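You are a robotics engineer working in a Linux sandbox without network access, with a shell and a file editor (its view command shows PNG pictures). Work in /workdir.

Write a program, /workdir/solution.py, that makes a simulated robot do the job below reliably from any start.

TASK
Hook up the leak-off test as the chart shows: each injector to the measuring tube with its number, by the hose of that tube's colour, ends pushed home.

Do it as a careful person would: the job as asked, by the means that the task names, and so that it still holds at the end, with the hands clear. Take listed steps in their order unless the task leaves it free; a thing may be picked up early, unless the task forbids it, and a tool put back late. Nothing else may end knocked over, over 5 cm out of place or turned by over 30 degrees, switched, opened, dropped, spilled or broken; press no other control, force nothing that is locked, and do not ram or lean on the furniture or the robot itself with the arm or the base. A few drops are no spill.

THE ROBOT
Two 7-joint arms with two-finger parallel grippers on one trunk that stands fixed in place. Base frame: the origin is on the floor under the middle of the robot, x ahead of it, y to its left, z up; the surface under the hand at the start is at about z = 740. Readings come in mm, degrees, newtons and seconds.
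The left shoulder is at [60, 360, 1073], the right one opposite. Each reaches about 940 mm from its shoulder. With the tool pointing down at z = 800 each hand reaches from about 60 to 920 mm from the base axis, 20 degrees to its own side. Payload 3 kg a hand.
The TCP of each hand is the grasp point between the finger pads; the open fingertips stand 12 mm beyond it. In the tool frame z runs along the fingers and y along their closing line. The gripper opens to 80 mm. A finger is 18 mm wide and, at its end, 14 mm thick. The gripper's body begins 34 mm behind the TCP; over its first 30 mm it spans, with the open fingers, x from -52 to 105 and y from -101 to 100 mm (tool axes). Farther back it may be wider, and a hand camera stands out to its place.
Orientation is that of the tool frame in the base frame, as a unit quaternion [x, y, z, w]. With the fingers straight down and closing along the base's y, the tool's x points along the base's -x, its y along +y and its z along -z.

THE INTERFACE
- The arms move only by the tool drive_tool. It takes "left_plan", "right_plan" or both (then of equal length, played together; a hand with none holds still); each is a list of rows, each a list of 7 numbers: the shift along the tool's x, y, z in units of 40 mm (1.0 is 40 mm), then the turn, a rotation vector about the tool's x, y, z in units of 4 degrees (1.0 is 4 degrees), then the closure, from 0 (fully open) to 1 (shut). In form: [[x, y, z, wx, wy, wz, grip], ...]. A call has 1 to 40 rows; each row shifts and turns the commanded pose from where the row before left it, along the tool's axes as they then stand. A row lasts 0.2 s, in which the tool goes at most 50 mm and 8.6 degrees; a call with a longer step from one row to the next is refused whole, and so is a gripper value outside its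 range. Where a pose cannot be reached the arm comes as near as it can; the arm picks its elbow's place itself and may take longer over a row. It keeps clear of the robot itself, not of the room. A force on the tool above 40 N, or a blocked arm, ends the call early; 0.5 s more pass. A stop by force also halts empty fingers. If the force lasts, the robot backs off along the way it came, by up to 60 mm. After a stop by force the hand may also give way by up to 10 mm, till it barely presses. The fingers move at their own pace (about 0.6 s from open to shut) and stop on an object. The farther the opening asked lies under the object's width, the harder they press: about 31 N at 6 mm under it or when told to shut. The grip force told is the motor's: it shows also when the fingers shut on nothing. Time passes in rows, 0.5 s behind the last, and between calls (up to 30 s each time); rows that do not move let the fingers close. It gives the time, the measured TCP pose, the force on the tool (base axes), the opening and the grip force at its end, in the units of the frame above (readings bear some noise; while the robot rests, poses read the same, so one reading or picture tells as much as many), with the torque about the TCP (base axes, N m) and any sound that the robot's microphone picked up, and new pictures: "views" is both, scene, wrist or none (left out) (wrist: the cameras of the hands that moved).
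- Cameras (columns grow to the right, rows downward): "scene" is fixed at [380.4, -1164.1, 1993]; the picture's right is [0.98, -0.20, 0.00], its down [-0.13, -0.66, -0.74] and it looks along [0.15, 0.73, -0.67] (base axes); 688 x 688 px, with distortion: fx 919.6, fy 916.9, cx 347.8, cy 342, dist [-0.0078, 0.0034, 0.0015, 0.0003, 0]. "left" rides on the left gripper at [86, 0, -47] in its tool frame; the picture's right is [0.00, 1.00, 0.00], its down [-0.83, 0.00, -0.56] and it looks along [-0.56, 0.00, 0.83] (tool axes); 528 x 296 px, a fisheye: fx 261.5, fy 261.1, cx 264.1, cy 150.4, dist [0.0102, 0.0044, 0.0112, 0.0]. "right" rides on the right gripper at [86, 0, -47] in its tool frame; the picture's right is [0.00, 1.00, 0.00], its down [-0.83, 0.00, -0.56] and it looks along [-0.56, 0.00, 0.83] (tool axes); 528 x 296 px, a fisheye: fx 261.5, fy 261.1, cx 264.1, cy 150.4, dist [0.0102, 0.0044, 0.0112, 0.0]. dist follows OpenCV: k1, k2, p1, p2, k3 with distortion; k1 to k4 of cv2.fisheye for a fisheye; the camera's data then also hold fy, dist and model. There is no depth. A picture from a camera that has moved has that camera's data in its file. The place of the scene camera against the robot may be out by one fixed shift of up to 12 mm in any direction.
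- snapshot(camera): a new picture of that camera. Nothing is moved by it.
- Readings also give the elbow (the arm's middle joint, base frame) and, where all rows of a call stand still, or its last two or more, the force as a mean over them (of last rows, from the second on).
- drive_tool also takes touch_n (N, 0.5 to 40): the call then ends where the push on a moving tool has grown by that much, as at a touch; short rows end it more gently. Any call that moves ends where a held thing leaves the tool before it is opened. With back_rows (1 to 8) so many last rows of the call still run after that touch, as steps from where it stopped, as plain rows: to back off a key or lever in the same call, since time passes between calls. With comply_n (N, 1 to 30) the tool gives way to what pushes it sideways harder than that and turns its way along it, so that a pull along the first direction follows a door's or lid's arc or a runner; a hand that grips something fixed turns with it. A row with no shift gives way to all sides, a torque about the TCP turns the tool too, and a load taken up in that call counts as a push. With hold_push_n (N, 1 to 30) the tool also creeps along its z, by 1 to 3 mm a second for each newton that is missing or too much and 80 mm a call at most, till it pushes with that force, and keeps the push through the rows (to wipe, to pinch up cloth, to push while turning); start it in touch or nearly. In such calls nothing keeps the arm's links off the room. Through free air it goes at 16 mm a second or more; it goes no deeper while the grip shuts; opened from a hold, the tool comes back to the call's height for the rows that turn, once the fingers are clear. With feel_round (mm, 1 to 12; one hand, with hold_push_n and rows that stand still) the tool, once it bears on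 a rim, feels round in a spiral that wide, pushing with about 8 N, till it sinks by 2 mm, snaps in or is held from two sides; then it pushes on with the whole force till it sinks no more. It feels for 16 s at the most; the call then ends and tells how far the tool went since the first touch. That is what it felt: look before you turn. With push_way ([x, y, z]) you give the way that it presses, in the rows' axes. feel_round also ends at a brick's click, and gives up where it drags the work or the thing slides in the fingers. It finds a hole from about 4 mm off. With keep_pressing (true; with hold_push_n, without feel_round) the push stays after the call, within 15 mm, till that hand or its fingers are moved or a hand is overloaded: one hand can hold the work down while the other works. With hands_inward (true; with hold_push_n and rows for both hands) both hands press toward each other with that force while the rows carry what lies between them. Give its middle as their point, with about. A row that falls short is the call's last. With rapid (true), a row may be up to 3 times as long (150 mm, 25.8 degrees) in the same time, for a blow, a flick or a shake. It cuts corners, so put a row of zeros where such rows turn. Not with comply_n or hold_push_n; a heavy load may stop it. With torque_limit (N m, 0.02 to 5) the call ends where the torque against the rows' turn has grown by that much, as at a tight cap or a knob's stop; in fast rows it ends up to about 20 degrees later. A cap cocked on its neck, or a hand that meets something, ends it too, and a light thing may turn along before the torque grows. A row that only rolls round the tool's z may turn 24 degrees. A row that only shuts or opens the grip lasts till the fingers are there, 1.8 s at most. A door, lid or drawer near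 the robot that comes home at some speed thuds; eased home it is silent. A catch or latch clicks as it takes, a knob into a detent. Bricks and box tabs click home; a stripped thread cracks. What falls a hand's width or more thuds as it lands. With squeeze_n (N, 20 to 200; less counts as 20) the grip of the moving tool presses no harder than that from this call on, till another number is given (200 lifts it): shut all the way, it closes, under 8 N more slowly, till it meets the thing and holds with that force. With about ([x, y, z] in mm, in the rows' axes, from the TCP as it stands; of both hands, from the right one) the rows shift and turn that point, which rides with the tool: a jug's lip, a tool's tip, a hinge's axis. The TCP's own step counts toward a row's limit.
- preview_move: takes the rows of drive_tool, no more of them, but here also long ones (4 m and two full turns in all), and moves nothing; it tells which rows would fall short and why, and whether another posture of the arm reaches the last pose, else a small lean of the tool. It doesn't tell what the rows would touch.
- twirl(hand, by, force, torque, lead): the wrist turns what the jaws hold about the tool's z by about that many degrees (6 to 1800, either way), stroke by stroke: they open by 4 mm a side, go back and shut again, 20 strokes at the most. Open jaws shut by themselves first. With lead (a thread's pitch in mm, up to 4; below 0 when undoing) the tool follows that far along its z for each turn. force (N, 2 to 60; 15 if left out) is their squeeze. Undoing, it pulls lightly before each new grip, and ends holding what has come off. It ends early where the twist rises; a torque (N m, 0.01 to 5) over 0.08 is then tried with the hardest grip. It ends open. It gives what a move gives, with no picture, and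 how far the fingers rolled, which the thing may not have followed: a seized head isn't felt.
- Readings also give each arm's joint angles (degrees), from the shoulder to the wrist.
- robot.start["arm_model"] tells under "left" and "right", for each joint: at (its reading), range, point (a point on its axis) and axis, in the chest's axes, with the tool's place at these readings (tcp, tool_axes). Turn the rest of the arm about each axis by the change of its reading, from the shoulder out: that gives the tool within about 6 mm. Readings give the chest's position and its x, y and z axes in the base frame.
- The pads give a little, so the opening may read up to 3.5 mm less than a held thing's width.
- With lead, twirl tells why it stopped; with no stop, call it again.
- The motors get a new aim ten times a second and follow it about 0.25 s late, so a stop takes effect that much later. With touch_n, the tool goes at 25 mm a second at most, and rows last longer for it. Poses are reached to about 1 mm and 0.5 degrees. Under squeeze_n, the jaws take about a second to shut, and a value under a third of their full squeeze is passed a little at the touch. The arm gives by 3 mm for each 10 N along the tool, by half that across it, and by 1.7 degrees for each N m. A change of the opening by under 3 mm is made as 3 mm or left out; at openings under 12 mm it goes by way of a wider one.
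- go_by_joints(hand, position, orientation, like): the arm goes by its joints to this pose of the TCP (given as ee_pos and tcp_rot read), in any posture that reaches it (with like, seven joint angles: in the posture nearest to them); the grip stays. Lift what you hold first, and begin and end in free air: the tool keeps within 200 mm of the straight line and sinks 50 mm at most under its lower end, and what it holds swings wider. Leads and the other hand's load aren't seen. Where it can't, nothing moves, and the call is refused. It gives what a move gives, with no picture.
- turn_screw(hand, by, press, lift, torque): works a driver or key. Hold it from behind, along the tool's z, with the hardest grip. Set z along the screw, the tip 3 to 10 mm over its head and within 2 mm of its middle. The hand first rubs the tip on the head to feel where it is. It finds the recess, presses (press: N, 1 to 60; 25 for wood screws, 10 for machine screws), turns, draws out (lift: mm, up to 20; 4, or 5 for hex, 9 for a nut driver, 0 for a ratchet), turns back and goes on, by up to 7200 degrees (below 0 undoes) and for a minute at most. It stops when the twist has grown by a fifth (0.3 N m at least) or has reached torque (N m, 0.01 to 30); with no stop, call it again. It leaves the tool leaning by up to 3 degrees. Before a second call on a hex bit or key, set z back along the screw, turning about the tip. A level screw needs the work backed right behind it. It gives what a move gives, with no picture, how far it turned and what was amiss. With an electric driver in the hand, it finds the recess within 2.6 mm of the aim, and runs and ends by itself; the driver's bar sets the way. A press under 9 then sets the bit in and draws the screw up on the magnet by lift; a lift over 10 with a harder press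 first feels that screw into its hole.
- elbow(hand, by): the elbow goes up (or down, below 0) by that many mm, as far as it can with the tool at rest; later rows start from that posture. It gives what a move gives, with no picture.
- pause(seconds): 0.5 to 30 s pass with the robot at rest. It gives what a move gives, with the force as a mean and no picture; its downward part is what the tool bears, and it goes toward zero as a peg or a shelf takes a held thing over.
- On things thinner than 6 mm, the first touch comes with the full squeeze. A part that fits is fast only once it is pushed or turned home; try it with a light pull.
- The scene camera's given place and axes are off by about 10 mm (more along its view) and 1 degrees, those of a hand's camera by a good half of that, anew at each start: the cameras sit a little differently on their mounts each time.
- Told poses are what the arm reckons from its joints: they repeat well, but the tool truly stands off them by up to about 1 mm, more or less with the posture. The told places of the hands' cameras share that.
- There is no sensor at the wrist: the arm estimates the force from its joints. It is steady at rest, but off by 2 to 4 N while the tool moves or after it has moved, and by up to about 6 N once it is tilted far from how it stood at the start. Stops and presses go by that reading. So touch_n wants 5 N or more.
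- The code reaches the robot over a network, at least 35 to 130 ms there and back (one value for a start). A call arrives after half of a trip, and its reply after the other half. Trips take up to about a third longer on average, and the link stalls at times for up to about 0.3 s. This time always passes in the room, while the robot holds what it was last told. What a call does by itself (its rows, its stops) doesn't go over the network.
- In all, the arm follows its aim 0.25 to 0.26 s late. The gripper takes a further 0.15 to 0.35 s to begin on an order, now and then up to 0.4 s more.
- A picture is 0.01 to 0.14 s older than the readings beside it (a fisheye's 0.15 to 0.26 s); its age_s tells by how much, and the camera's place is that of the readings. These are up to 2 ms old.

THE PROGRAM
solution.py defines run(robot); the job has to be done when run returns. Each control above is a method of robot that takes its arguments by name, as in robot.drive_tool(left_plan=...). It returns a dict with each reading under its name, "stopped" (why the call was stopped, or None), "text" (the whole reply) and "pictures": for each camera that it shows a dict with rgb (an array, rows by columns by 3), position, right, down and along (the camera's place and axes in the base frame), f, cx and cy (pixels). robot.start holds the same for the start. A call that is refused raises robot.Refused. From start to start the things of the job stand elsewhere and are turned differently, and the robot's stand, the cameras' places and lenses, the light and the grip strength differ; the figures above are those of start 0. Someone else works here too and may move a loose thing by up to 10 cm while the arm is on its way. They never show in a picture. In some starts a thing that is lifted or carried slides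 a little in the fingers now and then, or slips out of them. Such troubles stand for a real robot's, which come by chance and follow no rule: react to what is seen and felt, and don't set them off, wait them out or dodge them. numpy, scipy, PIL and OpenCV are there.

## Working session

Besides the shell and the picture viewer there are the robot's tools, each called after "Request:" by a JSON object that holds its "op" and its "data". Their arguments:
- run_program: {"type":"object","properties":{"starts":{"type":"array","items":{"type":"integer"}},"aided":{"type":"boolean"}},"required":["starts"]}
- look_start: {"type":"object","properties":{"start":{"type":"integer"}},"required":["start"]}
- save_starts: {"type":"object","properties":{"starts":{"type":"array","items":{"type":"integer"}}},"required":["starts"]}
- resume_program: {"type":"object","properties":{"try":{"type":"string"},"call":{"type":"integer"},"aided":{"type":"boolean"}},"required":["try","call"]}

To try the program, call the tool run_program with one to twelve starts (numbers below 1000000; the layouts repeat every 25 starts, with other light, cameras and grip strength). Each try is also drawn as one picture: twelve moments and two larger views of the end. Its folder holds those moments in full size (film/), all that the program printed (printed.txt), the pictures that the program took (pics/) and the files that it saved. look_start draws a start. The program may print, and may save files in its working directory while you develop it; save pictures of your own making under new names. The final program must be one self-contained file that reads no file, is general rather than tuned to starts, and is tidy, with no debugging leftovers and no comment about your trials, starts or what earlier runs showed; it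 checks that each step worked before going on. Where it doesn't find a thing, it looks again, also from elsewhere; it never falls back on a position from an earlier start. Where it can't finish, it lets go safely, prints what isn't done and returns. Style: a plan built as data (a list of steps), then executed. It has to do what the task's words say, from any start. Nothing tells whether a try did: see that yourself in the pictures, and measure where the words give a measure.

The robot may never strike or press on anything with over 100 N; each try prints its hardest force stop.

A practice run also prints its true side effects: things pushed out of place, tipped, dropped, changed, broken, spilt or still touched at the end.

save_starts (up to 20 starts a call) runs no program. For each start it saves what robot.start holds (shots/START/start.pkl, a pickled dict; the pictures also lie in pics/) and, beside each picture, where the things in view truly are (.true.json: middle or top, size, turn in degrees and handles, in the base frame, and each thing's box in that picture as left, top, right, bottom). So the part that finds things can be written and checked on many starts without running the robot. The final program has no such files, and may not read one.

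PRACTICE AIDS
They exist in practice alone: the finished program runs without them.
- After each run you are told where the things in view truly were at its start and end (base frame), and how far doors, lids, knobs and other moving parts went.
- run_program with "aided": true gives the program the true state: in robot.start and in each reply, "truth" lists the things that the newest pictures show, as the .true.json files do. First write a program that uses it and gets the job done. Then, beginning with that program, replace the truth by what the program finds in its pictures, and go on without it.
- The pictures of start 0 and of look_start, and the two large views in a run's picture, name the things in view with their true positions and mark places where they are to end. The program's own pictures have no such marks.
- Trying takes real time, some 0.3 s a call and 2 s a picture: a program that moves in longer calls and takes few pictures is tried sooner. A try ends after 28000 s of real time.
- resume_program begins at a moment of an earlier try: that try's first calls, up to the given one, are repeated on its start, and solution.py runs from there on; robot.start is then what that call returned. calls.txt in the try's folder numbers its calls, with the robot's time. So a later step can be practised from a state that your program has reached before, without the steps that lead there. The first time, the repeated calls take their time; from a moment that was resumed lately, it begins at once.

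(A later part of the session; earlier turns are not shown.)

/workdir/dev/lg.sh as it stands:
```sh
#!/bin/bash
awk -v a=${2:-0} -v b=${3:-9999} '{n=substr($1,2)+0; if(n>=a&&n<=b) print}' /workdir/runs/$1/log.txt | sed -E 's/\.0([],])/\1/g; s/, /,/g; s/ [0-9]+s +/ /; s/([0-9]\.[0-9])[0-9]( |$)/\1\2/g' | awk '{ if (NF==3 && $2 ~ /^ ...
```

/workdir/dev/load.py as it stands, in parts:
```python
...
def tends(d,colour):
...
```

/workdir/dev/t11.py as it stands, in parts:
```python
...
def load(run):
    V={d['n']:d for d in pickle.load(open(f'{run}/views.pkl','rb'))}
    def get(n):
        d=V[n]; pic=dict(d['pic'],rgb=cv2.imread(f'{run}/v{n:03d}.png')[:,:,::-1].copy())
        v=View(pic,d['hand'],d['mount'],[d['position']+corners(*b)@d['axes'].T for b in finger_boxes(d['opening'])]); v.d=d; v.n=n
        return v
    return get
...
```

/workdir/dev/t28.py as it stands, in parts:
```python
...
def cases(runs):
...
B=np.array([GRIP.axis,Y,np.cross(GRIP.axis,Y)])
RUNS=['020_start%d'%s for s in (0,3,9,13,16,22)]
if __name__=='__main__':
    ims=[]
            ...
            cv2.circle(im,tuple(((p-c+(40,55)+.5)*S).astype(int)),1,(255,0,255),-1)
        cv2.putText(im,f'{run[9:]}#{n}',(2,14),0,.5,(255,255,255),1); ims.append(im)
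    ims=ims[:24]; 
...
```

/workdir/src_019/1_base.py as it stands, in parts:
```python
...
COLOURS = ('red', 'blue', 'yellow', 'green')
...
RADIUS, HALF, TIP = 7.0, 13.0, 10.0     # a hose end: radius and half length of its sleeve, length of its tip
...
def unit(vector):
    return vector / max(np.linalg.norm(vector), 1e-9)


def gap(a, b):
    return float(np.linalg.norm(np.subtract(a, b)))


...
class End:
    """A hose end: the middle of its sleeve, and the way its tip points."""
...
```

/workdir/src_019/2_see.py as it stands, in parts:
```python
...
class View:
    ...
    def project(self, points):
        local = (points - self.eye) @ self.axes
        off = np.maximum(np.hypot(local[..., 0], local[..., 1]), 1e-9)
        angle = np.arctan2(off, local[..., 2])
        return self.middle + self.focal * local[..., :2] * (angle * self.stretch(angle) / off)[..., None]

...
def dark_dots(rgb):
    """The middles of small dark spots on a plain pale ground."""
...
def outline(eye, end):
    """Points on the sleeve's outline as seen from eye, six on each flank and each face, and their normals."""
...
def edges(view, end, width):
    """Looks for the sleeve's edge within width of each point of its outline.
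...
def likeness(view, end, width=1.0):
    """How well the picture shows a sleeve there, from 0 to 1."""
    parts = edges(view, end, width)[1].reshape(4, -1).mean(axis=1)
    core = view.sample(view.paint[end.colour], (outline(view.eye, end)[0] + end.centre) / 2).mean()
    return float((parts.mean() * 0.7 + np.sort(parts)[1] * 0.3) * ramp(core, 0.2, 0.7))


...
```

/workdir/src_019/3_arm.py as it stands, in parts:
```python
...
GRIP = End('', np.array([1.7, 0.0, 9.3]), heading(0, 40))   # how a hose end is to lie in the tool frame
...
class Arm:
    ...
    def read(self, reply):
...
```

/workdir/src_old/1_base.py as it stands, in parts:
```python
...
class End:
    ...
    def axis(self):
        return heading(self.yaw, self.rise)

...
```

View /workdir/v/a.png

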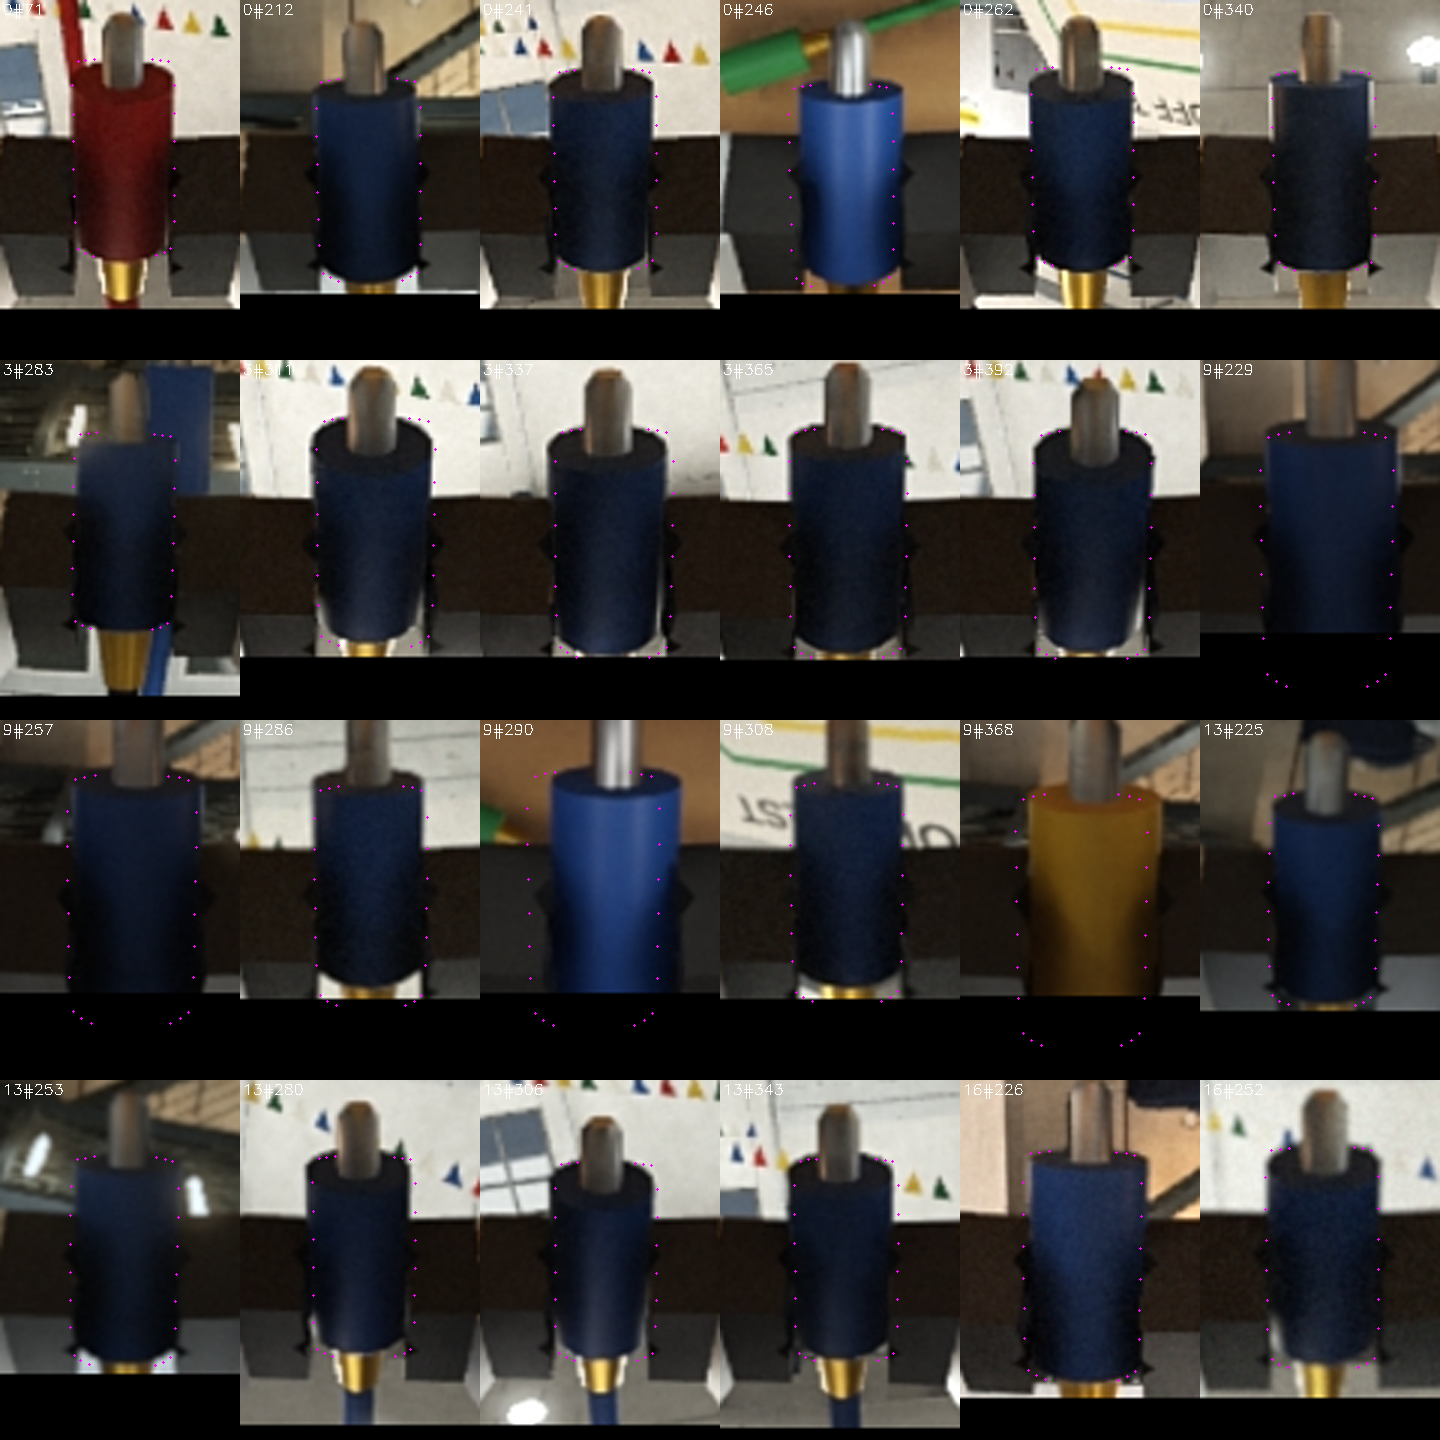

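```bash
cd /workdir && cat > dev/t29.py <<'E'
exec(open('/workdir/dev/t28.py').read().split("if __name__")[0])
for run in RUNS:
    get,job=load('runs/'+run); L=open(f'runs/{run}/log.txt').read().split('\n'); col=None; port=None; fit=None
    for l in L:
        m=re.match(r'#(\d+) \S+ pick (\w+)',l)
        if m: col=m[2]
        m=re.match(r'#(\d+) \S+ plug (\w+) (\d)',l)
        if m: port=job.ports[m[2],int(m[3])]
        m=re.match(r'#(\d+) \S+\s+ends .*?\[End\(\w \[(.*?)\] \[(.*?)\]',l)
        if m:
            port=None; c=np.array(eval(m[2])); a=unit(np.array(eval(m[3]),float)); d=get.V[int(m[1])]
            tc,ta,_=min(tends(d,col),key=lambda e:gap(e[0],c)); fit=c,a,tc,ta
        m=re.match(r'#(\d+) \S+\s+gauge (\w)',l)
        if m:
            d=get.V[int(m[1])]; c,a,t=min(tends(d,col),key=lambda e:gap(e[0],d['position']))
            def loc(c,a):
                cc=B@((c-d['position'])@d['axes']-GRIP.centre)
                if a is None: return f'{cc.round(1).tolist()} ?'
                aa=B@(a@d['axes']); return '%5.1f %4.1f %4.1f | y%3.0f up%3.0f'%(*cc,np.degrees(np.arcsin(aa[1])),np.degrees(np.arcsin(aa[2])))+' tipup %4.1f'%(cc[2]+23*aa[2])
            if port: print('%-8s'%(run[9:]+'#'+m[1]),m[2],col[0],' '*38,port.kind[0],loc(c,a))
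            else: print('%-8s'%(run[9:]+'#'+m[1]),m[2],col[0],'pre',loc(*fit[2:]),'>',loc(c,a))
E
python3 dev/t29.py
```

```text
0#71     L r pre   0.3 -0.7  0.1 | y -4 up-17 tipup -6.7 >   1.6  0.2  0.9 | y  1 up-15 tipup -4.9
0#97     R r pre [1.0, -0.2, 1.0] ? > [2.2, 0.9, 3.9] ?
0#100    R r                                        t   1.1  0.2  4.8 | y  0 up -2 tipup  3.8
0#124    L r                                        i   0.4 -0.2  0.9 | y -0 up-16 tipup -5.4
0#212    R b pre [-0.9, -2.1, -1.5] ? > [-0.9, 0.9, -1.5] ?
0#241    L b pre   0.1  0.3 -0.2 | y  1 up-13 tipup -5.6 >   0.1  0.3 -0.2 | y  2 up-11 tipup -4.5
0#246    R b                                        t  -1.8  0.0 -1.5 | y  0 up -5 tipup -3.7
0#262    L b                                        i   0.5 -0.0 -0.2 | y  2 up -9 tipup -3.9
0#340    L b pre [0.1, 0.2, -0.3] ? > [0.1, 0.2, -0.3] ?
3#69     L r pre  -1.7 -0.4  0.1 | y -3 up-18 tipup -7.2 >  -0.6  0.5 -0.1 | y -0 up-18 tipup -7.3
3#95     R r pre [-0.9, 0.4, -0.0] ? > [2.7, 0.4, 6.7] ?
3#98     R r                                        t   2.2  0.3  7.3 | y  3 up -0 tipup  7.3
3#172    R r pre [-1.3, -0.2, 1.0] ? > [-1.3, -0.2, 1.0] ?
3#175    R r                                        t  -1.3  0.3  1.3 | y  0 up -6 tipup -1.1
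3#193    L r                                        i [0.3, 1.7, 0.6] ?
3#283    R b pre [-0.4, -0.1, 1.7] ? > [-0.4, -0.1, 1.7] ?
3#311    L b pre [-0.6, 0.5, -0.2] ? > [-0.4, 1.4, -0.2] ?
3#337    L b pre [-1.8, 0.3, -0.2] ? > [-1.7, 1.3, -0.3] ?
3#365    L b pre [-1.4, 0.5, -0.7] ? > [-1.4, 0.5, -0.7] ?
3#392    L b pre [-1.8, 1.0, -0.5] ? > [-1.8, 1.0, -0.5] ?
9#72     L r pre  -2.5  0.4  0.2 | y  1 up-14 tipup -5.3 >  -2.4  0.4  1.2 | y -1 up-11 tipup -3.3
9#98     R r pre [-1.8, -2.2, 0.2] ? > [-0.8, 0.8, 5.2] ?
9#101    R r                                        t  -0.2 -0.2  4.1 | y  3 up  3 tipup  5.3
9#145    L r                                        i  -2.5  1.2  0.3 | y  0 up-15 tipup -5.8
9#229    R b pre [-3.0, -1.4, -1.4] ? > [-2.9, 0.6, -2.4] ?
9#257    R b pre [-1.4, -0.1, 0.4] ? > [-1.5, 0.9, 0.4] ?
9#286    L b pre  -1.2 -0.1  1.2 | y -0 up -5 tipup -0.7 >  -1.1  0.9  1.2 | y -0 up -5 tipup -0.7
9#290    R b                                        t  -0.5 -1.0 -1.8 | y  0 up -8 tipup -5.0
9#308    L b                                        i  -0.8  0.6  1.5 | y -0 up -4 tipup -0.2
9#368    R y pre [-2.9, -1.9, -0.6] ? > [-3.0, 0.0, -1.6] ?
9#395    L y pre  -3.1 -0.5  0.5 | y -1 up-10 tipup -3.3 >  -3.0  0.5  0.5 | y -1 up-10 tipup -3.4
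9#398    R y                                        t  -1.5 -0.7 -2.7 | y  0 up -3 tipup -3.8
9#413    L y                                        i  -3.4  0.7  0.3 | y -0 up-12 tipup -4.3
9#447    L y pre [-2.8, -0.3, 1.0] ? > [-3.0, 0.7, 1.1] ?
9#473    L y pre [-1.8, -0.9, 0.0] ? > [-2.2, 0.0, -0.2] ?
13#74    L r pre [-2.7, 1.6, 0.1] ? > [-3.1, -0.4, -0.9] ?
13#100   L r pre [-1.0, -0.4, 1.1] ? > [-0.3, 0.3, 1.1] ?
13#143   R r pre   0.2 -0.6  0.1 | y -2 up -3 tipup -1.3 >   0.7  0.7  0.4 | y  2 up -3 tipup -0.7
13#146   R r                                        t   0.3  0.4  0.7 | y -0 up -2 tipup -0.2
13#162   L r                                        i  -0.9 -0.1  1.3 | y -0 up -6 tipup -0.9
13#225   R b pre [-0.5, -3.9, 0.7] ? > [-1.2, -0.0, -1.3] ?
13#253   R b pre [-1.3, -0.8, 0.1] ? > [-1.5, 0.2, 0.1] ?
13#280   L b pre [-1.2, 0.1, 0.4] ? > [-1.2, 0.1, 0.4] ?
13#306   L b pre  -1.8  0.4  1.1 | y -6 up-25 tipup -8.7 > [-1.8, 0.4, 1.1] ?
13#343   L b pre [-1.0, -0.5, 0.0] ? >  -1.1  0.4 -1.0 | y  0 up-19 tipup -8.5
16#72    L r pre [-3.3, 2.5, -1.3] ? > [-3.4, 0.5, -2.3] ?
16#122   R r pre  -0.4 -0.8  0.7 | y  4 up -5 tipup -1.4 >   0.6 -0.5  0.6 | y  2 up -5 tipup -1.5
16#126   R r                                        t   1.2 -0.4 -0.7 | y  0 up -5 tipup -2.7
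16#142   L r                                        i [-3.9, 0.7, -2.8] ?
16#226   R b pre [-1.4, -2.8, -1.1] ? > [-1.3, 0.2, -2.1] ?
16#252   L b pre  -1.1 -0.2  1.1 | y -2 up-16 tipup -5.3 >  -1.1 -0.2  1.1 | y -2 up-16 tipup -5.3
16#278   L b pre  -2.4 -0.2  0.8 | y -2 up-16 tipup -5.5 >  -2.4 -0.2  0.8 | y  1 up-16 tipup -5.5
16#304   L b pre  -1.4  0.5  0.4 | y -5 up-19 tipup -7.2 >  -1.7  0.5 -0.6 | y  1 up-22 tipup -9.3
16#307   R b                                        t  -0.2 -0.0 -3.2 | y  3 up -3 tipup -4.4
16#324   L b                                        i  -1.7 -0.2 -0.3 | y  0 up-20 tipup -8.1
16#393   L b pre [1.4, 0.5, 0.5] ? > [1.4, 0.5, 0.5] ?
22#100   R r pre [-0.1, -0.7, 0.6] ? > [0.9, 0.3, 0.5] ?
22#126   L r pre   0.3 -0.8  0.1 | y -0 up -4 tipup -1.5 >  -0.0  0.1 -0.1 | y  2 up -5 tipup -1.9
22#130   R r                                        t   1.2  0.3  0.8 | y  0 up -8 tipup -2.4
22#148   L r                                        i [-0.2, 0.3, -0.3] ?
22#208   R b pre  -1.7 -1.0 -1.8 | y  5 up-19 tipup -9.4 >  -1.8 -0.0 -1.8 | y -1 up-19 tipup -9.5
22#234   L b pre [-1.4, -1.1, -0.4] ? > [3.1, -1.0, 5.8] ?
22#237   R b                                        t  -1.9  0.5 -1.7 | y -0 up-18 tipup -8.7
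22#286   L b                                        i   3.4 -0.1  6.1 | y  0 up-13 tipup  1.0
22#389   L b pre [-0.4, 0.0, -0.6] ? > [-0.4, 0.0, -0.6] ?
```

```bash
cd /workdir && cat > dev/t30.py <<'E'
exec(open('/workdir/dev/t28.py').read().split("if __name__")[0])
def closes(runs):
    for run in runs:
        get,job=load('runs/'+run); L=open(f'runs/{run}/log.txt').read().split('\n')
        for l in L:
            m=re.match(r'#(\d+) \S+\s+ends \[(.*?)\] \[End\((\w) \[(.*?)\] \[(.*?)\]',l)
            if m:
                col=[c for c in COLOURS if c[0]==m[3]][0]; c=np.array(eval(m[4])); a=unit(np.array(eval(m[5]),float)); d=get.V[int(m[1])]
                views=[get(int(x[1:])) for x in m[2].split()]
                tr=[min(tends(v.d,col),key=lambda e:gap(e[0],c)) for v in views]
                yield run[9:]+'#'+m[1],views,End(col,c,a),tr
def crop(v,centre,ends,S=5,h=26,w=20,img=None):
    c=v.project(centre).astype(int); im=np.pad(v.rgb if img is None else img,((80,80),(80,80),(0,0)))[c[1]+80-h:c[1]+80+h,c[0]+80-w:c[0]+80+w]
    im=cv2.resize(im,None,fx=S,fy=S,interpolation=cv2.INTER_CUBIC).copy()
    for e,colr in ends:
        for p in v.project(outline(v.eye,e)[0]): cv2.circle(im,tuple(((p-c+(w,h)+.5)*S).astype(int)),1,colr,-1)
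    return im
if __name__=='__main__':
    rows=[]
    for name,views,e,tr in closes(RUNS):
        if name in ('0#65','3#65','3#63','16#298','22#201','22#202','16#246','13#300','0#234') and tr[-1][1] is not None:
            ims=[crop(v,e.centre,[(e,(255,0,255)),(End(e.colour,*tr[-1][:2]),(0,255,0))],4,36,22) for v in views]
            ims+=[crop(v,e.centre,[],4,36,22,np.dstack([v.paint[e.colour]*255]*3).astype(np.uint8)) for v in views]
            cv2.putText(ims[0],name,(2,14),0,.5,(255,255,255),1); rows.append(np.hstack(ims)); print(name,[t[0].tolist() for t in tr])
    cv2.imwrite('v/a.png',np.vstack(rows[:5])[:,:,::-1])
E
python3 dev/t30.py
```

```text
0#65 [[609.0, 11.0, 1217.0], [609.0, 11.0, 1217.0], [609.0, 11.0, 1217.0], [609.0, 11.0, 1217.0]]
0#234 [[613.0, 21.0, 956.0], [613.0, 21.0, 956.0], [613.0, 21.0, 956.0], [613.0, 21.0, 956.0]]
3#63 [[629.0, 14.0, 1220.0], [629.0, 14.0, 1220.0], [629.0, 14.0, 1219.0], [629.0, 14.0, 1220.0]]
13#300 [[684.0, -84.0, 949.0], [684.0, -84.0, 949.0], [684.0, -84.0, 949.0], [684.0, -84.0, 949.0]]
16#246 [[609.0, 18.0, 956.0], [609.0, 18.0, 956.0], [609.0, 18.0, 956.0], [609.0, 18.0, 956.0]]
16#298 [[665.0, -24.0, 955.0], [665.0, -24.0, 955.0], [665.0, -24.0, 955.0], [665.0, -24.0, 955.0]]
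22#202 [[627.0, -11.0, 1216.0], [627.0, -11.0, 1216.0], [627.0, -11.0, 1216.0], [627.0, -11.0, 1216.0]]
```

View /workdir/v/a.png

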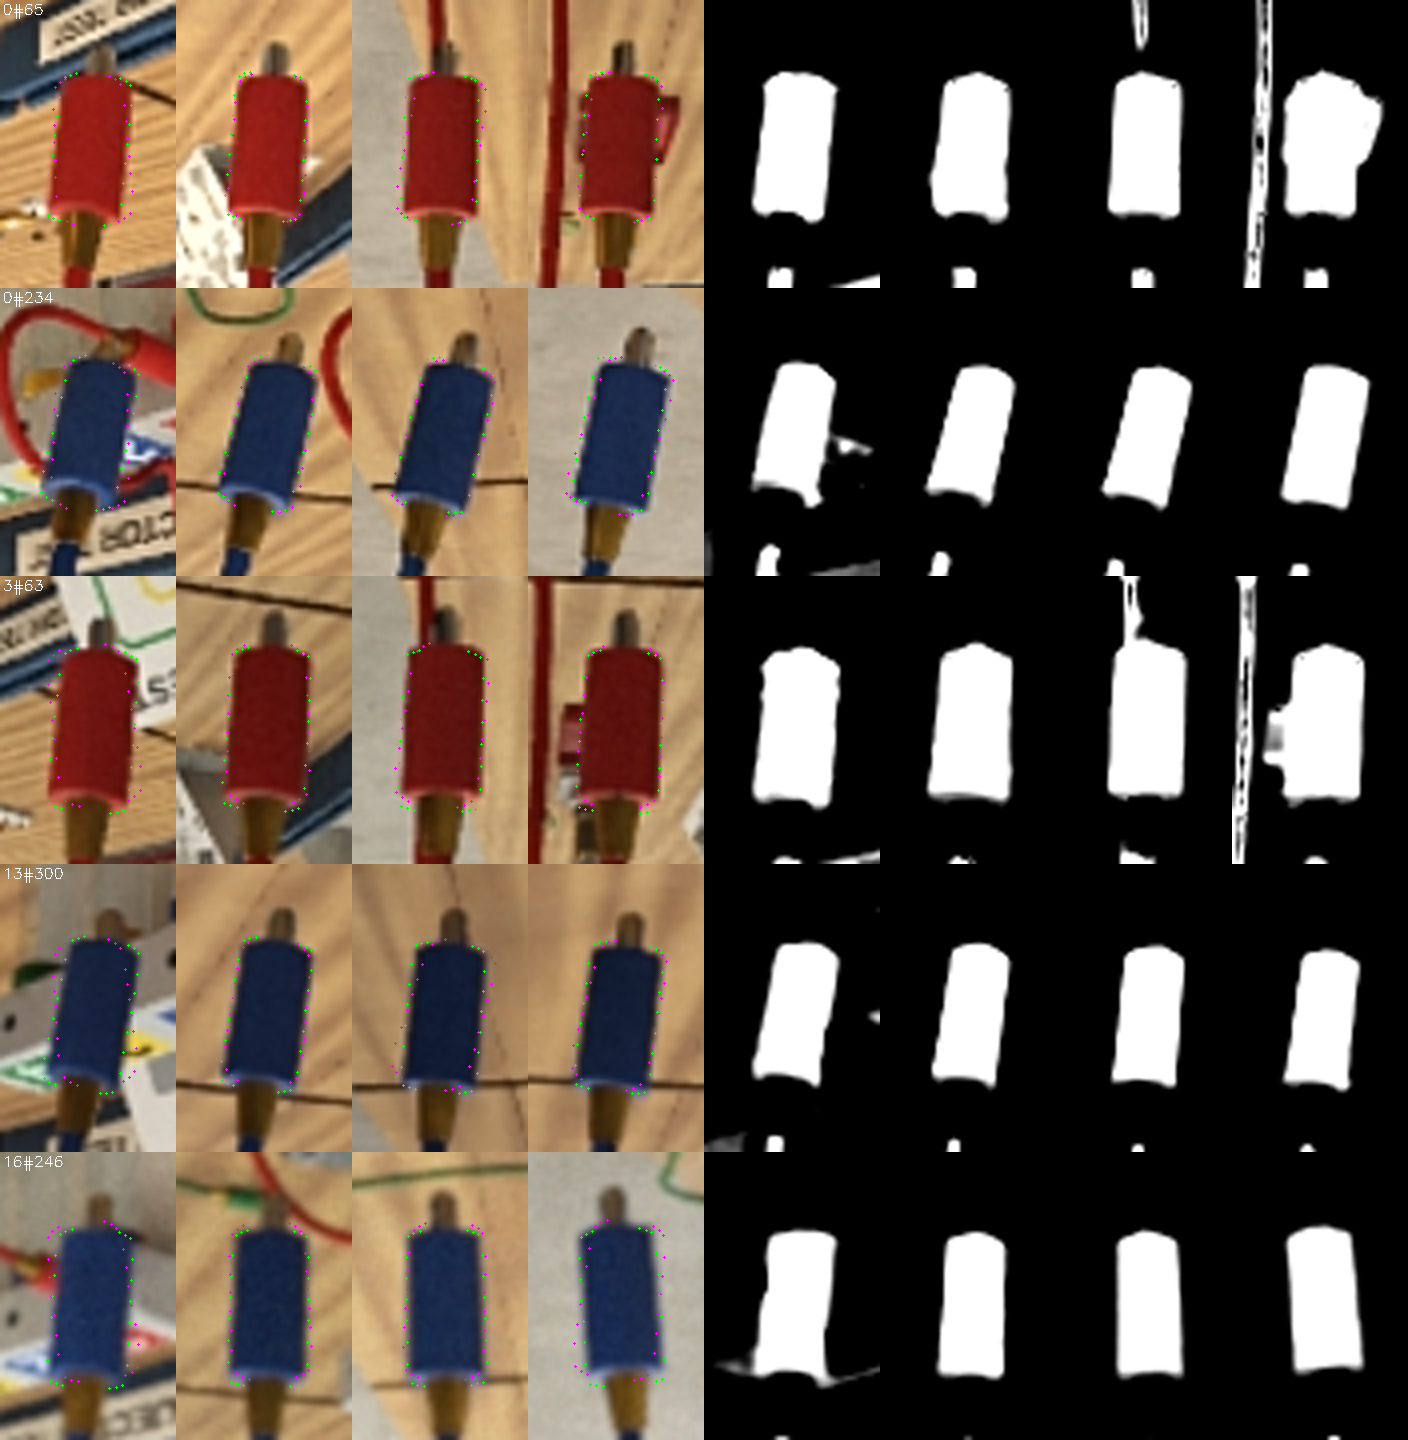

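```bash
cd /workdir && cat > dev/t31.py <<'E'
exec(open('/workdir/dev/t30.py').read().split("if __name__")[0])
def fit2(views,end,rear=0.0,faces=0.0,lever=10):
    flank=np.tile(np.arange(24)<12,len(views)); w=np.tile([1]*12+[rear]*6+[1]*6,len(views))
    for width in (5, 4, 3, 2, 1.5, 1.5):
        offsets, clarity = np.hstack([edges(view, end, width) for view in views]); clarity=clarity*w
        points, normals = np.hstack([outline(view.eye, end) for view in views])
        across = np.linalg.svd(end.axis[None])[2][1:] / HALF
        slopes = np.hstack([normals, normals @ across.T * ((points - end.centre) @ end.axis*np.where(flank,1,faces))[:, None]])
        change = np.zeros(5)
        for _ in range(5):
            weights = clarity / (1 + ((slopes @ change - offsets) / (0.3 * width)) ** 2)
            change = np.linalg.solve(slopes.T * weights @ slopes + 0.05 * np.eye(5), slopes.T * weights @ offsets)
        end = End(end.colour, end.centre + change[:3], unit(end.axis + change[3:] @ across))
    return replace(end, score=float(np.mean([likeness(view, end) for view in views])))
D=list(closes(RUNS))
def test(f,show=False):
    E=[];T=[]
    for name,views,e,tr in D:
        r=f(views,e); c,a,t=tr[-1]; fw=unit((r.centre-np.mean([v.eye for v in views],0))*(1,1,0)); side=unit(np.cross(r.axis,fw)); up=np.cross(side,r.axis); F=np.array([r.axis,side,up])
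        T.append(np.degrees(np.arccos(-r.axis[2]))-t)
        E.append([*(F@(c-r.centre)),*(np.degrees(F@a)[1:] if a is not None else [np.nan]*2)])
        if show: print(name,views[0].hand[0],e.colour[0],np.round(E[-1],1).tolist(),round(T[-1]),round(r.score,2))
    E=np.array(E); print('mean',np.nanmean(E,0).round(1),'sd',np.nanstd(E,0).round(1),'tilt',np.mean(T).round(1),np.std(T).round(1))
if __name__=='__main__':
    test(lambda v,e:e)
    for k in ((0,0),(1,0),(0,1),(.3,0)): print(k); test(lambda v,e:fit2(v,e,*k))
    test(lambda v,e:fit2(v,e,0,0),True)
E
python3 dev/t31.py
```

```text
Traceback (most recent call last):
  File "/workdir/dev/t31.py", line 1, in <module>
    exec(open('/workdir/dev/t30.py').read().split("if __name__")[0])
    ~~~~^^^^^^^^^^^^^^^^^^^^^^^^^^^^^^^^^^^^^^^^^^^^^^^^^^^^^^^^^^^^
  File "<string>", line 1
    exec(open('/workdir/dev/t28.py').read().split("
                                                  ^
SyntaxError: unterminated string literal (detected at line 1)
```

```bash
cd /workdir && sed -i '1s/split("if __name__")/split("\\nif __name__")/' dev/t31.py && python3 dev/t31.py
```

```text
mean [ -1.    0.4  -3.8  -0.6 -12.8] sd [ 1.9  1.7 24.9  1.8 10.2] tilt 4.0 7.8
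(0, 0)
mean [-0.5  0.5 -3.8 -0.1 -3.2] sd [ 2.2  1.8 24.9  1.3 10.7] tilt 0.9 8.1
(1, 0)
mean [-2.1  0.6 -3.6  0.  -3.8] sd [ 8.2  2.4 22.7  1.3 12.2] tilt 1.2 10.4
(0, 1)
mean [-1.6  0.9 -3.3  0.4 -3.5] sd [ 9.9  4.  21.4  1.9 12.3] tilt 1.3 10.5
(0.3, 0)
mean [-2.4  1.6 -3.1  1.2 -3.5] sd [13.6  8.8 19.5  4.8 11.7] tilt 1.3 11.7
0#65 l r [0.6, 0.3, -0.3, 0.1, -0.3] 0 0.99
0#91 r r [0.8, 0.5, 0.3, nan, nan] 1 0.98
0#205 r b [-0.5, 2.3, -0.7, nan, nan] 2 0.95
0#234 l b [1.0, 0.1, -0.5, -0.5, -1.6] 0 0.96
0#334 l b [0.8, -0.2, -0.1, nan, nan] 2 0.86
3#63 l r [-0.1, 0.2, -0.4, -0.4, -1.5] -1 0.96
3#89 r r [0.3, -0.4, -0.0, nan, nan] 0 0.96
3#143 r r [-14.2, 5.0, -181.2, -2.4, -48.5] 58 0.37
3#165 r r [-0.1, -0.0, 0.2, nan, nan] 0 0.99
3#277 r b [0.3, 0.1, 1.0, nan, nan] -2 0.89
3#304 l b [0.7, -0.2, 0.0, nan, nan] 0 0.99
3#331 l b [0.1, -0.6, -0.8, nan, nan] 0 0.91
3#359 l b [0.3, 0.0, -0.7, nan, nan] 0 0.98
3#386 l b [0.3, -0.8, -0.8, nan, nan] 0 1.0
9#65 l r [-1.4, -0.2, -0.9, -2.1, -1.1] 1 1.0
9#92 r r [-2.2, 2.1, 0.4, nan, nan] 0 0.93
9#222 r b [-2.9, 2.1, -1.4, nan, nan] 0 0.92
9#250 r b [-1.0, 0.7, 0.2, nan, nan] 0 0.93
9#279 l b [0.6, 0.4, 0.8, 0.6, 1.3] 0 0.86
9#361 r y [-2.2, 2.3, -1.0, nan, nan] 2 0.95
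9#389 l y [-1.3, -0.2, -0.1, 0.0, -0.4] -1 0.95
9#441 l y [-1.0, 0.2, 0.7, nan, nan] 0 0.91
9#467 l y [-1.7, 0.7, -0.2, nan, nan] 0 0.91
13#67 l r [-2.1, -1.6, -0.1, nan, nan] 0 0.95
13#94 l r [-0.5, -0.0, 0.4, nan, nan] -1 0.99
13#120 r r [-0.8, 0.8, -0.5, 1.1, -0.4] 0 0.98
13#137 r r [-0.6, 0.8, 0.1, 2.9, -1.7] -2 0.98
13#219 r b [-0.2, 3.3, 0.8, nan, nan] -2 0.89
13#246 r b [-0.0, 0.5, 0.5, nan, nan] 1 0.92
13#274 l b [0.2, -0.6, -0.1, nan, nan] 0 0.98
13#300 l b [0.9, 0.2, -0.1, -0.1, -1.5] 0 0.98
13#327 l b [1.3, -7.7, 9.7, nan, nan] -4 0.74
13#329 l b [-3.7, -1.0, -7.9, nan, nan] -1 0.66
13#331 l b [-0.5, 4.2, -6.3, 0.6, -1.0] 0 0.72
13#333 l b [-0.2, 4.4, -8.7, nan, nan] 0 0.7
13#335 l b [0.7, 0.4, -0.0, 2.1, -1.9] -1 0.77
13#337 l b [1.5, 0.3, -0.1, nan, nan] 0 0.99
16#65 l r [-1.5, -2.5, -0.8, nan, nan] 1 0.98
16#98 r r [0.0, 0.4, 0.4, -1.4, -0.4] 0 0.99
16#116 r r [0.0, 0.6, 1.1, -2.1, -1.7] 0 0.97
16#220 r b [-1.2, 3.0, -0.9, nan, nan] 3 0.93
16#246 l b [0.3, -0.0, 0.0, 0.6, 0.9] -1 0.96
16#272 l b [0.2, -0.5, -0.3, 0.6, 0.7] 0 0.91
16#298 l b [0.8, -0.8, 0.6, -0.7, 0.1] -1 0.92
16#387 l b [1.3, -0.3, -0.0, nan, nan] 0 0.83
22#94 r r [0.0, 0.5, 0.1, nan, nan] -2 0.98
22#120 l r [0.1, 1.0, -0.1, -0.4, 0.3] -1 1.0
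22#202 r b [0.6, 1.3, -0.8, 0.5, -2.9] -3 0.95
22#228 l b [-0.1, 0.5, -0.5, nan, nan] 0 0.95
22#347 l b [0.3, 1.5, -0.8, nan, nan] -1 0.99
22#364 l b [0.5, 1.6, 0.7, nan, nan] -1 0.97
22#383 l b [0.4, 0.6, -0.2, nan, nan] 1 0.97
mean [-0.5  0.5 -3.8 -0.1 -3.2] sd [ 2.2  1.8 24.9  1.3 10.7] tilt 0.9 8.1
```

```bash
cd /workdir
cat > dev/t32.py <<'E'
exec(open('/workdir/dev/t28.py').read().split("\nif __name__")[0])
ims=[]
for run,n,v,col,was,true,port in cases(RUNS):
    if not port: continue
    c=v.project(port.mouth); ci=c.astype(int); S=3; h=w=40
    im=cv2.resize(np.pad(v.rgb,((80,80),(80,80),(0,0)))[ci[1]+80-h:ci[1]+80+h,ci[0]+80-w:ci[0]+80+w],None,fx=S,fy=S,interpolation=cv2.INTER_CUBIC).copy()
    cv2.drawMarker(im,tuple(((c-ci+40.5)*S).astype(int)),(255,0,255),0,8)
    for p in dark_dots(v.rgb): cv2.circle(im,tuple(((p-ci+40.5)*S).astype(int)),2,(0,255,0),-1)
    cv2.putText(im,f'{run[9:]}#{n}',(2,14),0,.5,(255,0,255),1); ims.append(im)
while len(ims)%6: ims.append(ims[0]*0)
cv2.imwrite('v/a.png',np.vstack([np.hstack(ims[i:i+6]) for i in range(0,len(ims),6)])[:,:,::-1])
E
python3 dev/t32.py; for s in 0 3 9 13 16 22; do echo == $s; dev/lg.sh 020_start$s 0 999 2000 | grep -A1 ' aim ' | grep -v '^--' | sed -E 's/End.*s[01]\.[0-9]+\)//' | cut -c1-420; done
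```

```text
== 0
#100 aim  [0.4,-0.3,0] True
(8.9,11.0)(8.8,15.8)(7.2,6.2)(5.4,8.6)(4.8,12.0)(4.1,16.5)(3.4,21.1)(3.1,24.5)#112 rock 6 2.7 22.6
#124 aim  [-0.1,-0.1,0.3] True
(8.1,6.9)(8.1,10.7)(8.1,14.7)(8.0,18.2)(8.1,6.7)(8.1,10.4)(8.1,13.9)(8.1,17.8)(8.1,8.7)(8.1,12.2)(8.1,16.1)(8.1,8.4)(8.1,12.2)(8.0,16.4)(5.7,3.2)(5.4,7.0)(5.4,10.8)(5.3,14.2)(5.3,15.8)(5.2,19.2)(4.3,23.9)(3.6,25.4)#156 rock 6 2.9 21.2
#246 aim  [0.1,-0.2,-0] True
(7.7,10.8)(5.7,8.9)(5.2,13.5)(4.0,17.5)(2.1,18.1)(0.3,17.6)#257 seated 0.8
#262 aim  [-2.8,-2.8,2.9] True
(9.9,8.2)(9.9,11.9)(9.9,15.6)(9.9,10.7)(9.9,14.3)(9.8,17.9)(9.5,10.0)(9.5,14.1)(9.5,18.1)(9.8,10.7)(9.8,14.5)(9.8,18.3)(9.7,13.1)(9.7,16.8)(9.7,6.7)(9.7,10.7)(9.7,14.8)(9.7,18.7)(9.5,10.5)(9.5,14.5)(9.5,18.5)(9.8,8.0)(9.8,11.8)(9.8,16.1)(9.6,11.9)(9.6,16.2)#308 XX plug the end did not snap into injector 2
== 3
#98 aim  [0.3,-0.1,0] True
(8.3,13.0)(8.1,18.1)(7.9,9.8)(4.5,6.5)(4.4,11.4)(3.7,15.0)(3.0,19.7)(1.7,21.7)(0.3,22.1)(-1.8,23.3)(-3.0,22.3)(-4.4,25.9)#114 rock 6 -4.8 24.7
#175 aim  [0.2,0.1,0] True
(6.1,5.0)(5.2,7.0)(4.7,11.2)(3.6,14.9)(2.8,19.3)(2.6,24.2)#183 rock 6 2.6 24.0
#193 aim  [0,0,0] False
(8.8,6.6)(8.8,9.5)(8.7,12.2)(8.7,14.9)(8.6,17.3)(8.8,8.1)(8.8,10.9)(8.8,13.8)(8.7,16.5)(8.4,5.9)(8.4,8.9)(8.4,11.7)(8.4,14.4)(8.3,17.0)(8.6,7.9)(8.6,10.5)(8.6,13.6)(8.6,16.2)(7.3,5.0)(7.2,8.0)(7.2,11.1)(7.1,14.0)(6.9,16.6)(4.8,17.6)(4.8,20.1)(4.8,22.8)(4.5,25.3)#230 rock 6 3.4 22.1
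== 9
#101 aim  [1,-1.1,0] True
(8.7,13.0)(8.7,15.9)(8.6,12.5)(8.6,18.1)(8.5,14.8)(8.5,18.1)(8.4,13.4)(8.0,18.0)(8.2,16.6)(8.5,11.5)(8.5,17.1)(8.5,11.8)(8.4,17.8)(6.6,8.6)(5.0,9.2)(3.8,14.3)(3.5,17.0)(3.0,20.7)(-0.4,17.6)#139 seated 0.8
#145 aim  [0,0,0] False
(9.0,9.2)(9.0,13.7)(8.9,17.5)(9.1,9.6)(9.1,14.3)(9.1,18.6)(8.8,10.3)(8.8,13.8)(8.8,17.8)(8.9,9.3)(8.9,13.2)(8.8,16.9)(7.7,5.3)(7.3,8.3)(6.0,10.2)(6.0,14.4)(6.0,17.9)(5.0,19.9)(5.0,23.3)(4.3,25.3)#175 rock 6 3.8 24.9
#290 aim  [0.7,-0.7,-0] True
(7.1,8.7)(5.2,11.7)(4.7,15.8)(4.1,19.3)(2.8,23.2)(1.5,24.4)#298 rock 6 1.1 22.8
#308 aim  [-0.8,-0.8,0.9] True
(7.2,6.1)(6.7,9.9)(6.2,12.7)(5.8,14.9)(5.1,17.6)(3.4,17.5)(2.8,19.6)(1.4,24.3)#321 seated 1.0
#398 aim  [1,-0.4,0] True
(7.0,8.2)(6.3,11.3)(5.9,15.6)(3.3,15.6)(1.5,15.6)#408 seated 0.8
#413 aim None [-1.1,-1.1,1.1] True
#415 XX plug the end did not snap into injector 3
== 13
#146 aim  [0.3,-0.6,-0] True
(5.7,4.7)(4.9,10.8)(4.1,14.6)(2.1,14.1)(0.0,12.8)#156 seated 0.8
#162 aim  [0,0,0.2] True
(7.6,5.3)(7.5,8.8)(7.3,10.3)(7.1,13.4)(3.8,12.3)(3.8,15.2)(3.4,17.6)(3.3,19.4)(3.2,22.7)(3.2,25.3)#174 rock 6 3.0 24.4
== 16
#126 aim  [-0.8,-1,0] True
(7.3,10.1)(4.9,9.8)(4.4,14.5)(3.8,19.0)(2.1,21.0)(0.1,19.9)#137 seated 0.9
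#142 aim  [-0.2,-0.2,0.2] True
(9.1,7.8)(9.1,11.0)(9.1,14.6)(9.1,17.8)(8.9,8.9)(8.9,12.1)(8.9,15.3)(9.0,8.7)(9.0,12.2)(9.0,15.5)(8.9,7.5)(8.9,10.7)(8.9,13.9)(8.9,17.1)(8.1,6.9)(8.0,10.4)(7.5,12.9)(7.3,14.5)(4.8,14.1)(4.4,16.1)(4.3,18.5)(4.0,22.1)(3.6,24.8)#175 rock 6 2.8 21.8
#307 aim  [-0.5,-0.5,-0] True
(8.1,11.1)(5.7,11.0)(5.3,14.3)(4.3,17.1)(1.9,16.6)(0.3,17.1)#315 drive R P([725,-159,878] 180 -40 0) err [-1.1,0,-0.2] F [-8.8,-8,2.8] o 13.0 [31,36,-22,108,-74,-2,-88]
#324 aim  [-0.1,-0.1,0.1] True
(8.1,8.2)(8.1,12.0)(8.1,15.5)(8.2,7.5)(8.2,11.3)(8.2,14.9)(8.1,18.1)(8.2,8.1)(8.2,11.6)(8.2,15.0)(8.0,17.8)(7.1,6.9)(7.1,10.4)(7.1,13.9)(1.0,6.8)(1.0,10.1)(1.0,13.7)(1.0,17.3)(0.9,20.2)(0.2,23.0)(-0.2,24.4)#353 rock 6 -1.5 20.4
== 22
#130 aim  [-1.2,-0.1,0] True
(7.0,8.0)(4.9,9.9)(4.5,12.8)(3.8,18.7)(3.3,23.3)(3.2,27.6)#138 rock 6 2.7 28.1
#148 aim  [-0.6,-0.7,0.2] True
(7.3,7.1)(5.9,7.7)(5.4,11.0)(4.9,13.0)(4.1,16.2)(3.7,18.2)(3.5,21.1)(3.4,23.6)(0.2,19.9)#162 seated 0.9
#237 aim  [-1.1,-0.2,0] True
(8.4,13.4)(8.4,17.9)(8.5,12.5)(8.5,19.7)(8.4,16.5)(8.5,12.3)(8.5,19.9)(8.4,11.9)(8.3,15.2)(8.2,13.0)(8.2,17.4)(8.2,17.0)(8.1,11.5)(8.1,18.7)(6.9,7.1)(5.5,9.5)(5.5,13.7)(5.3,20.5)(4.6,27.9)#274 rock 6 3.7 22.7
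#286 aim  [-0.2,-0.2,0.3] True
(7.1,6.7)(6.6,8.4)(6.5,12.5)(6.3,14.0)(5.4,17.0)(5.2,20.0)(5.3,20.4)(4.3,23.5)(3.8,26.1)#297 rock 6 2.8 23.2
```

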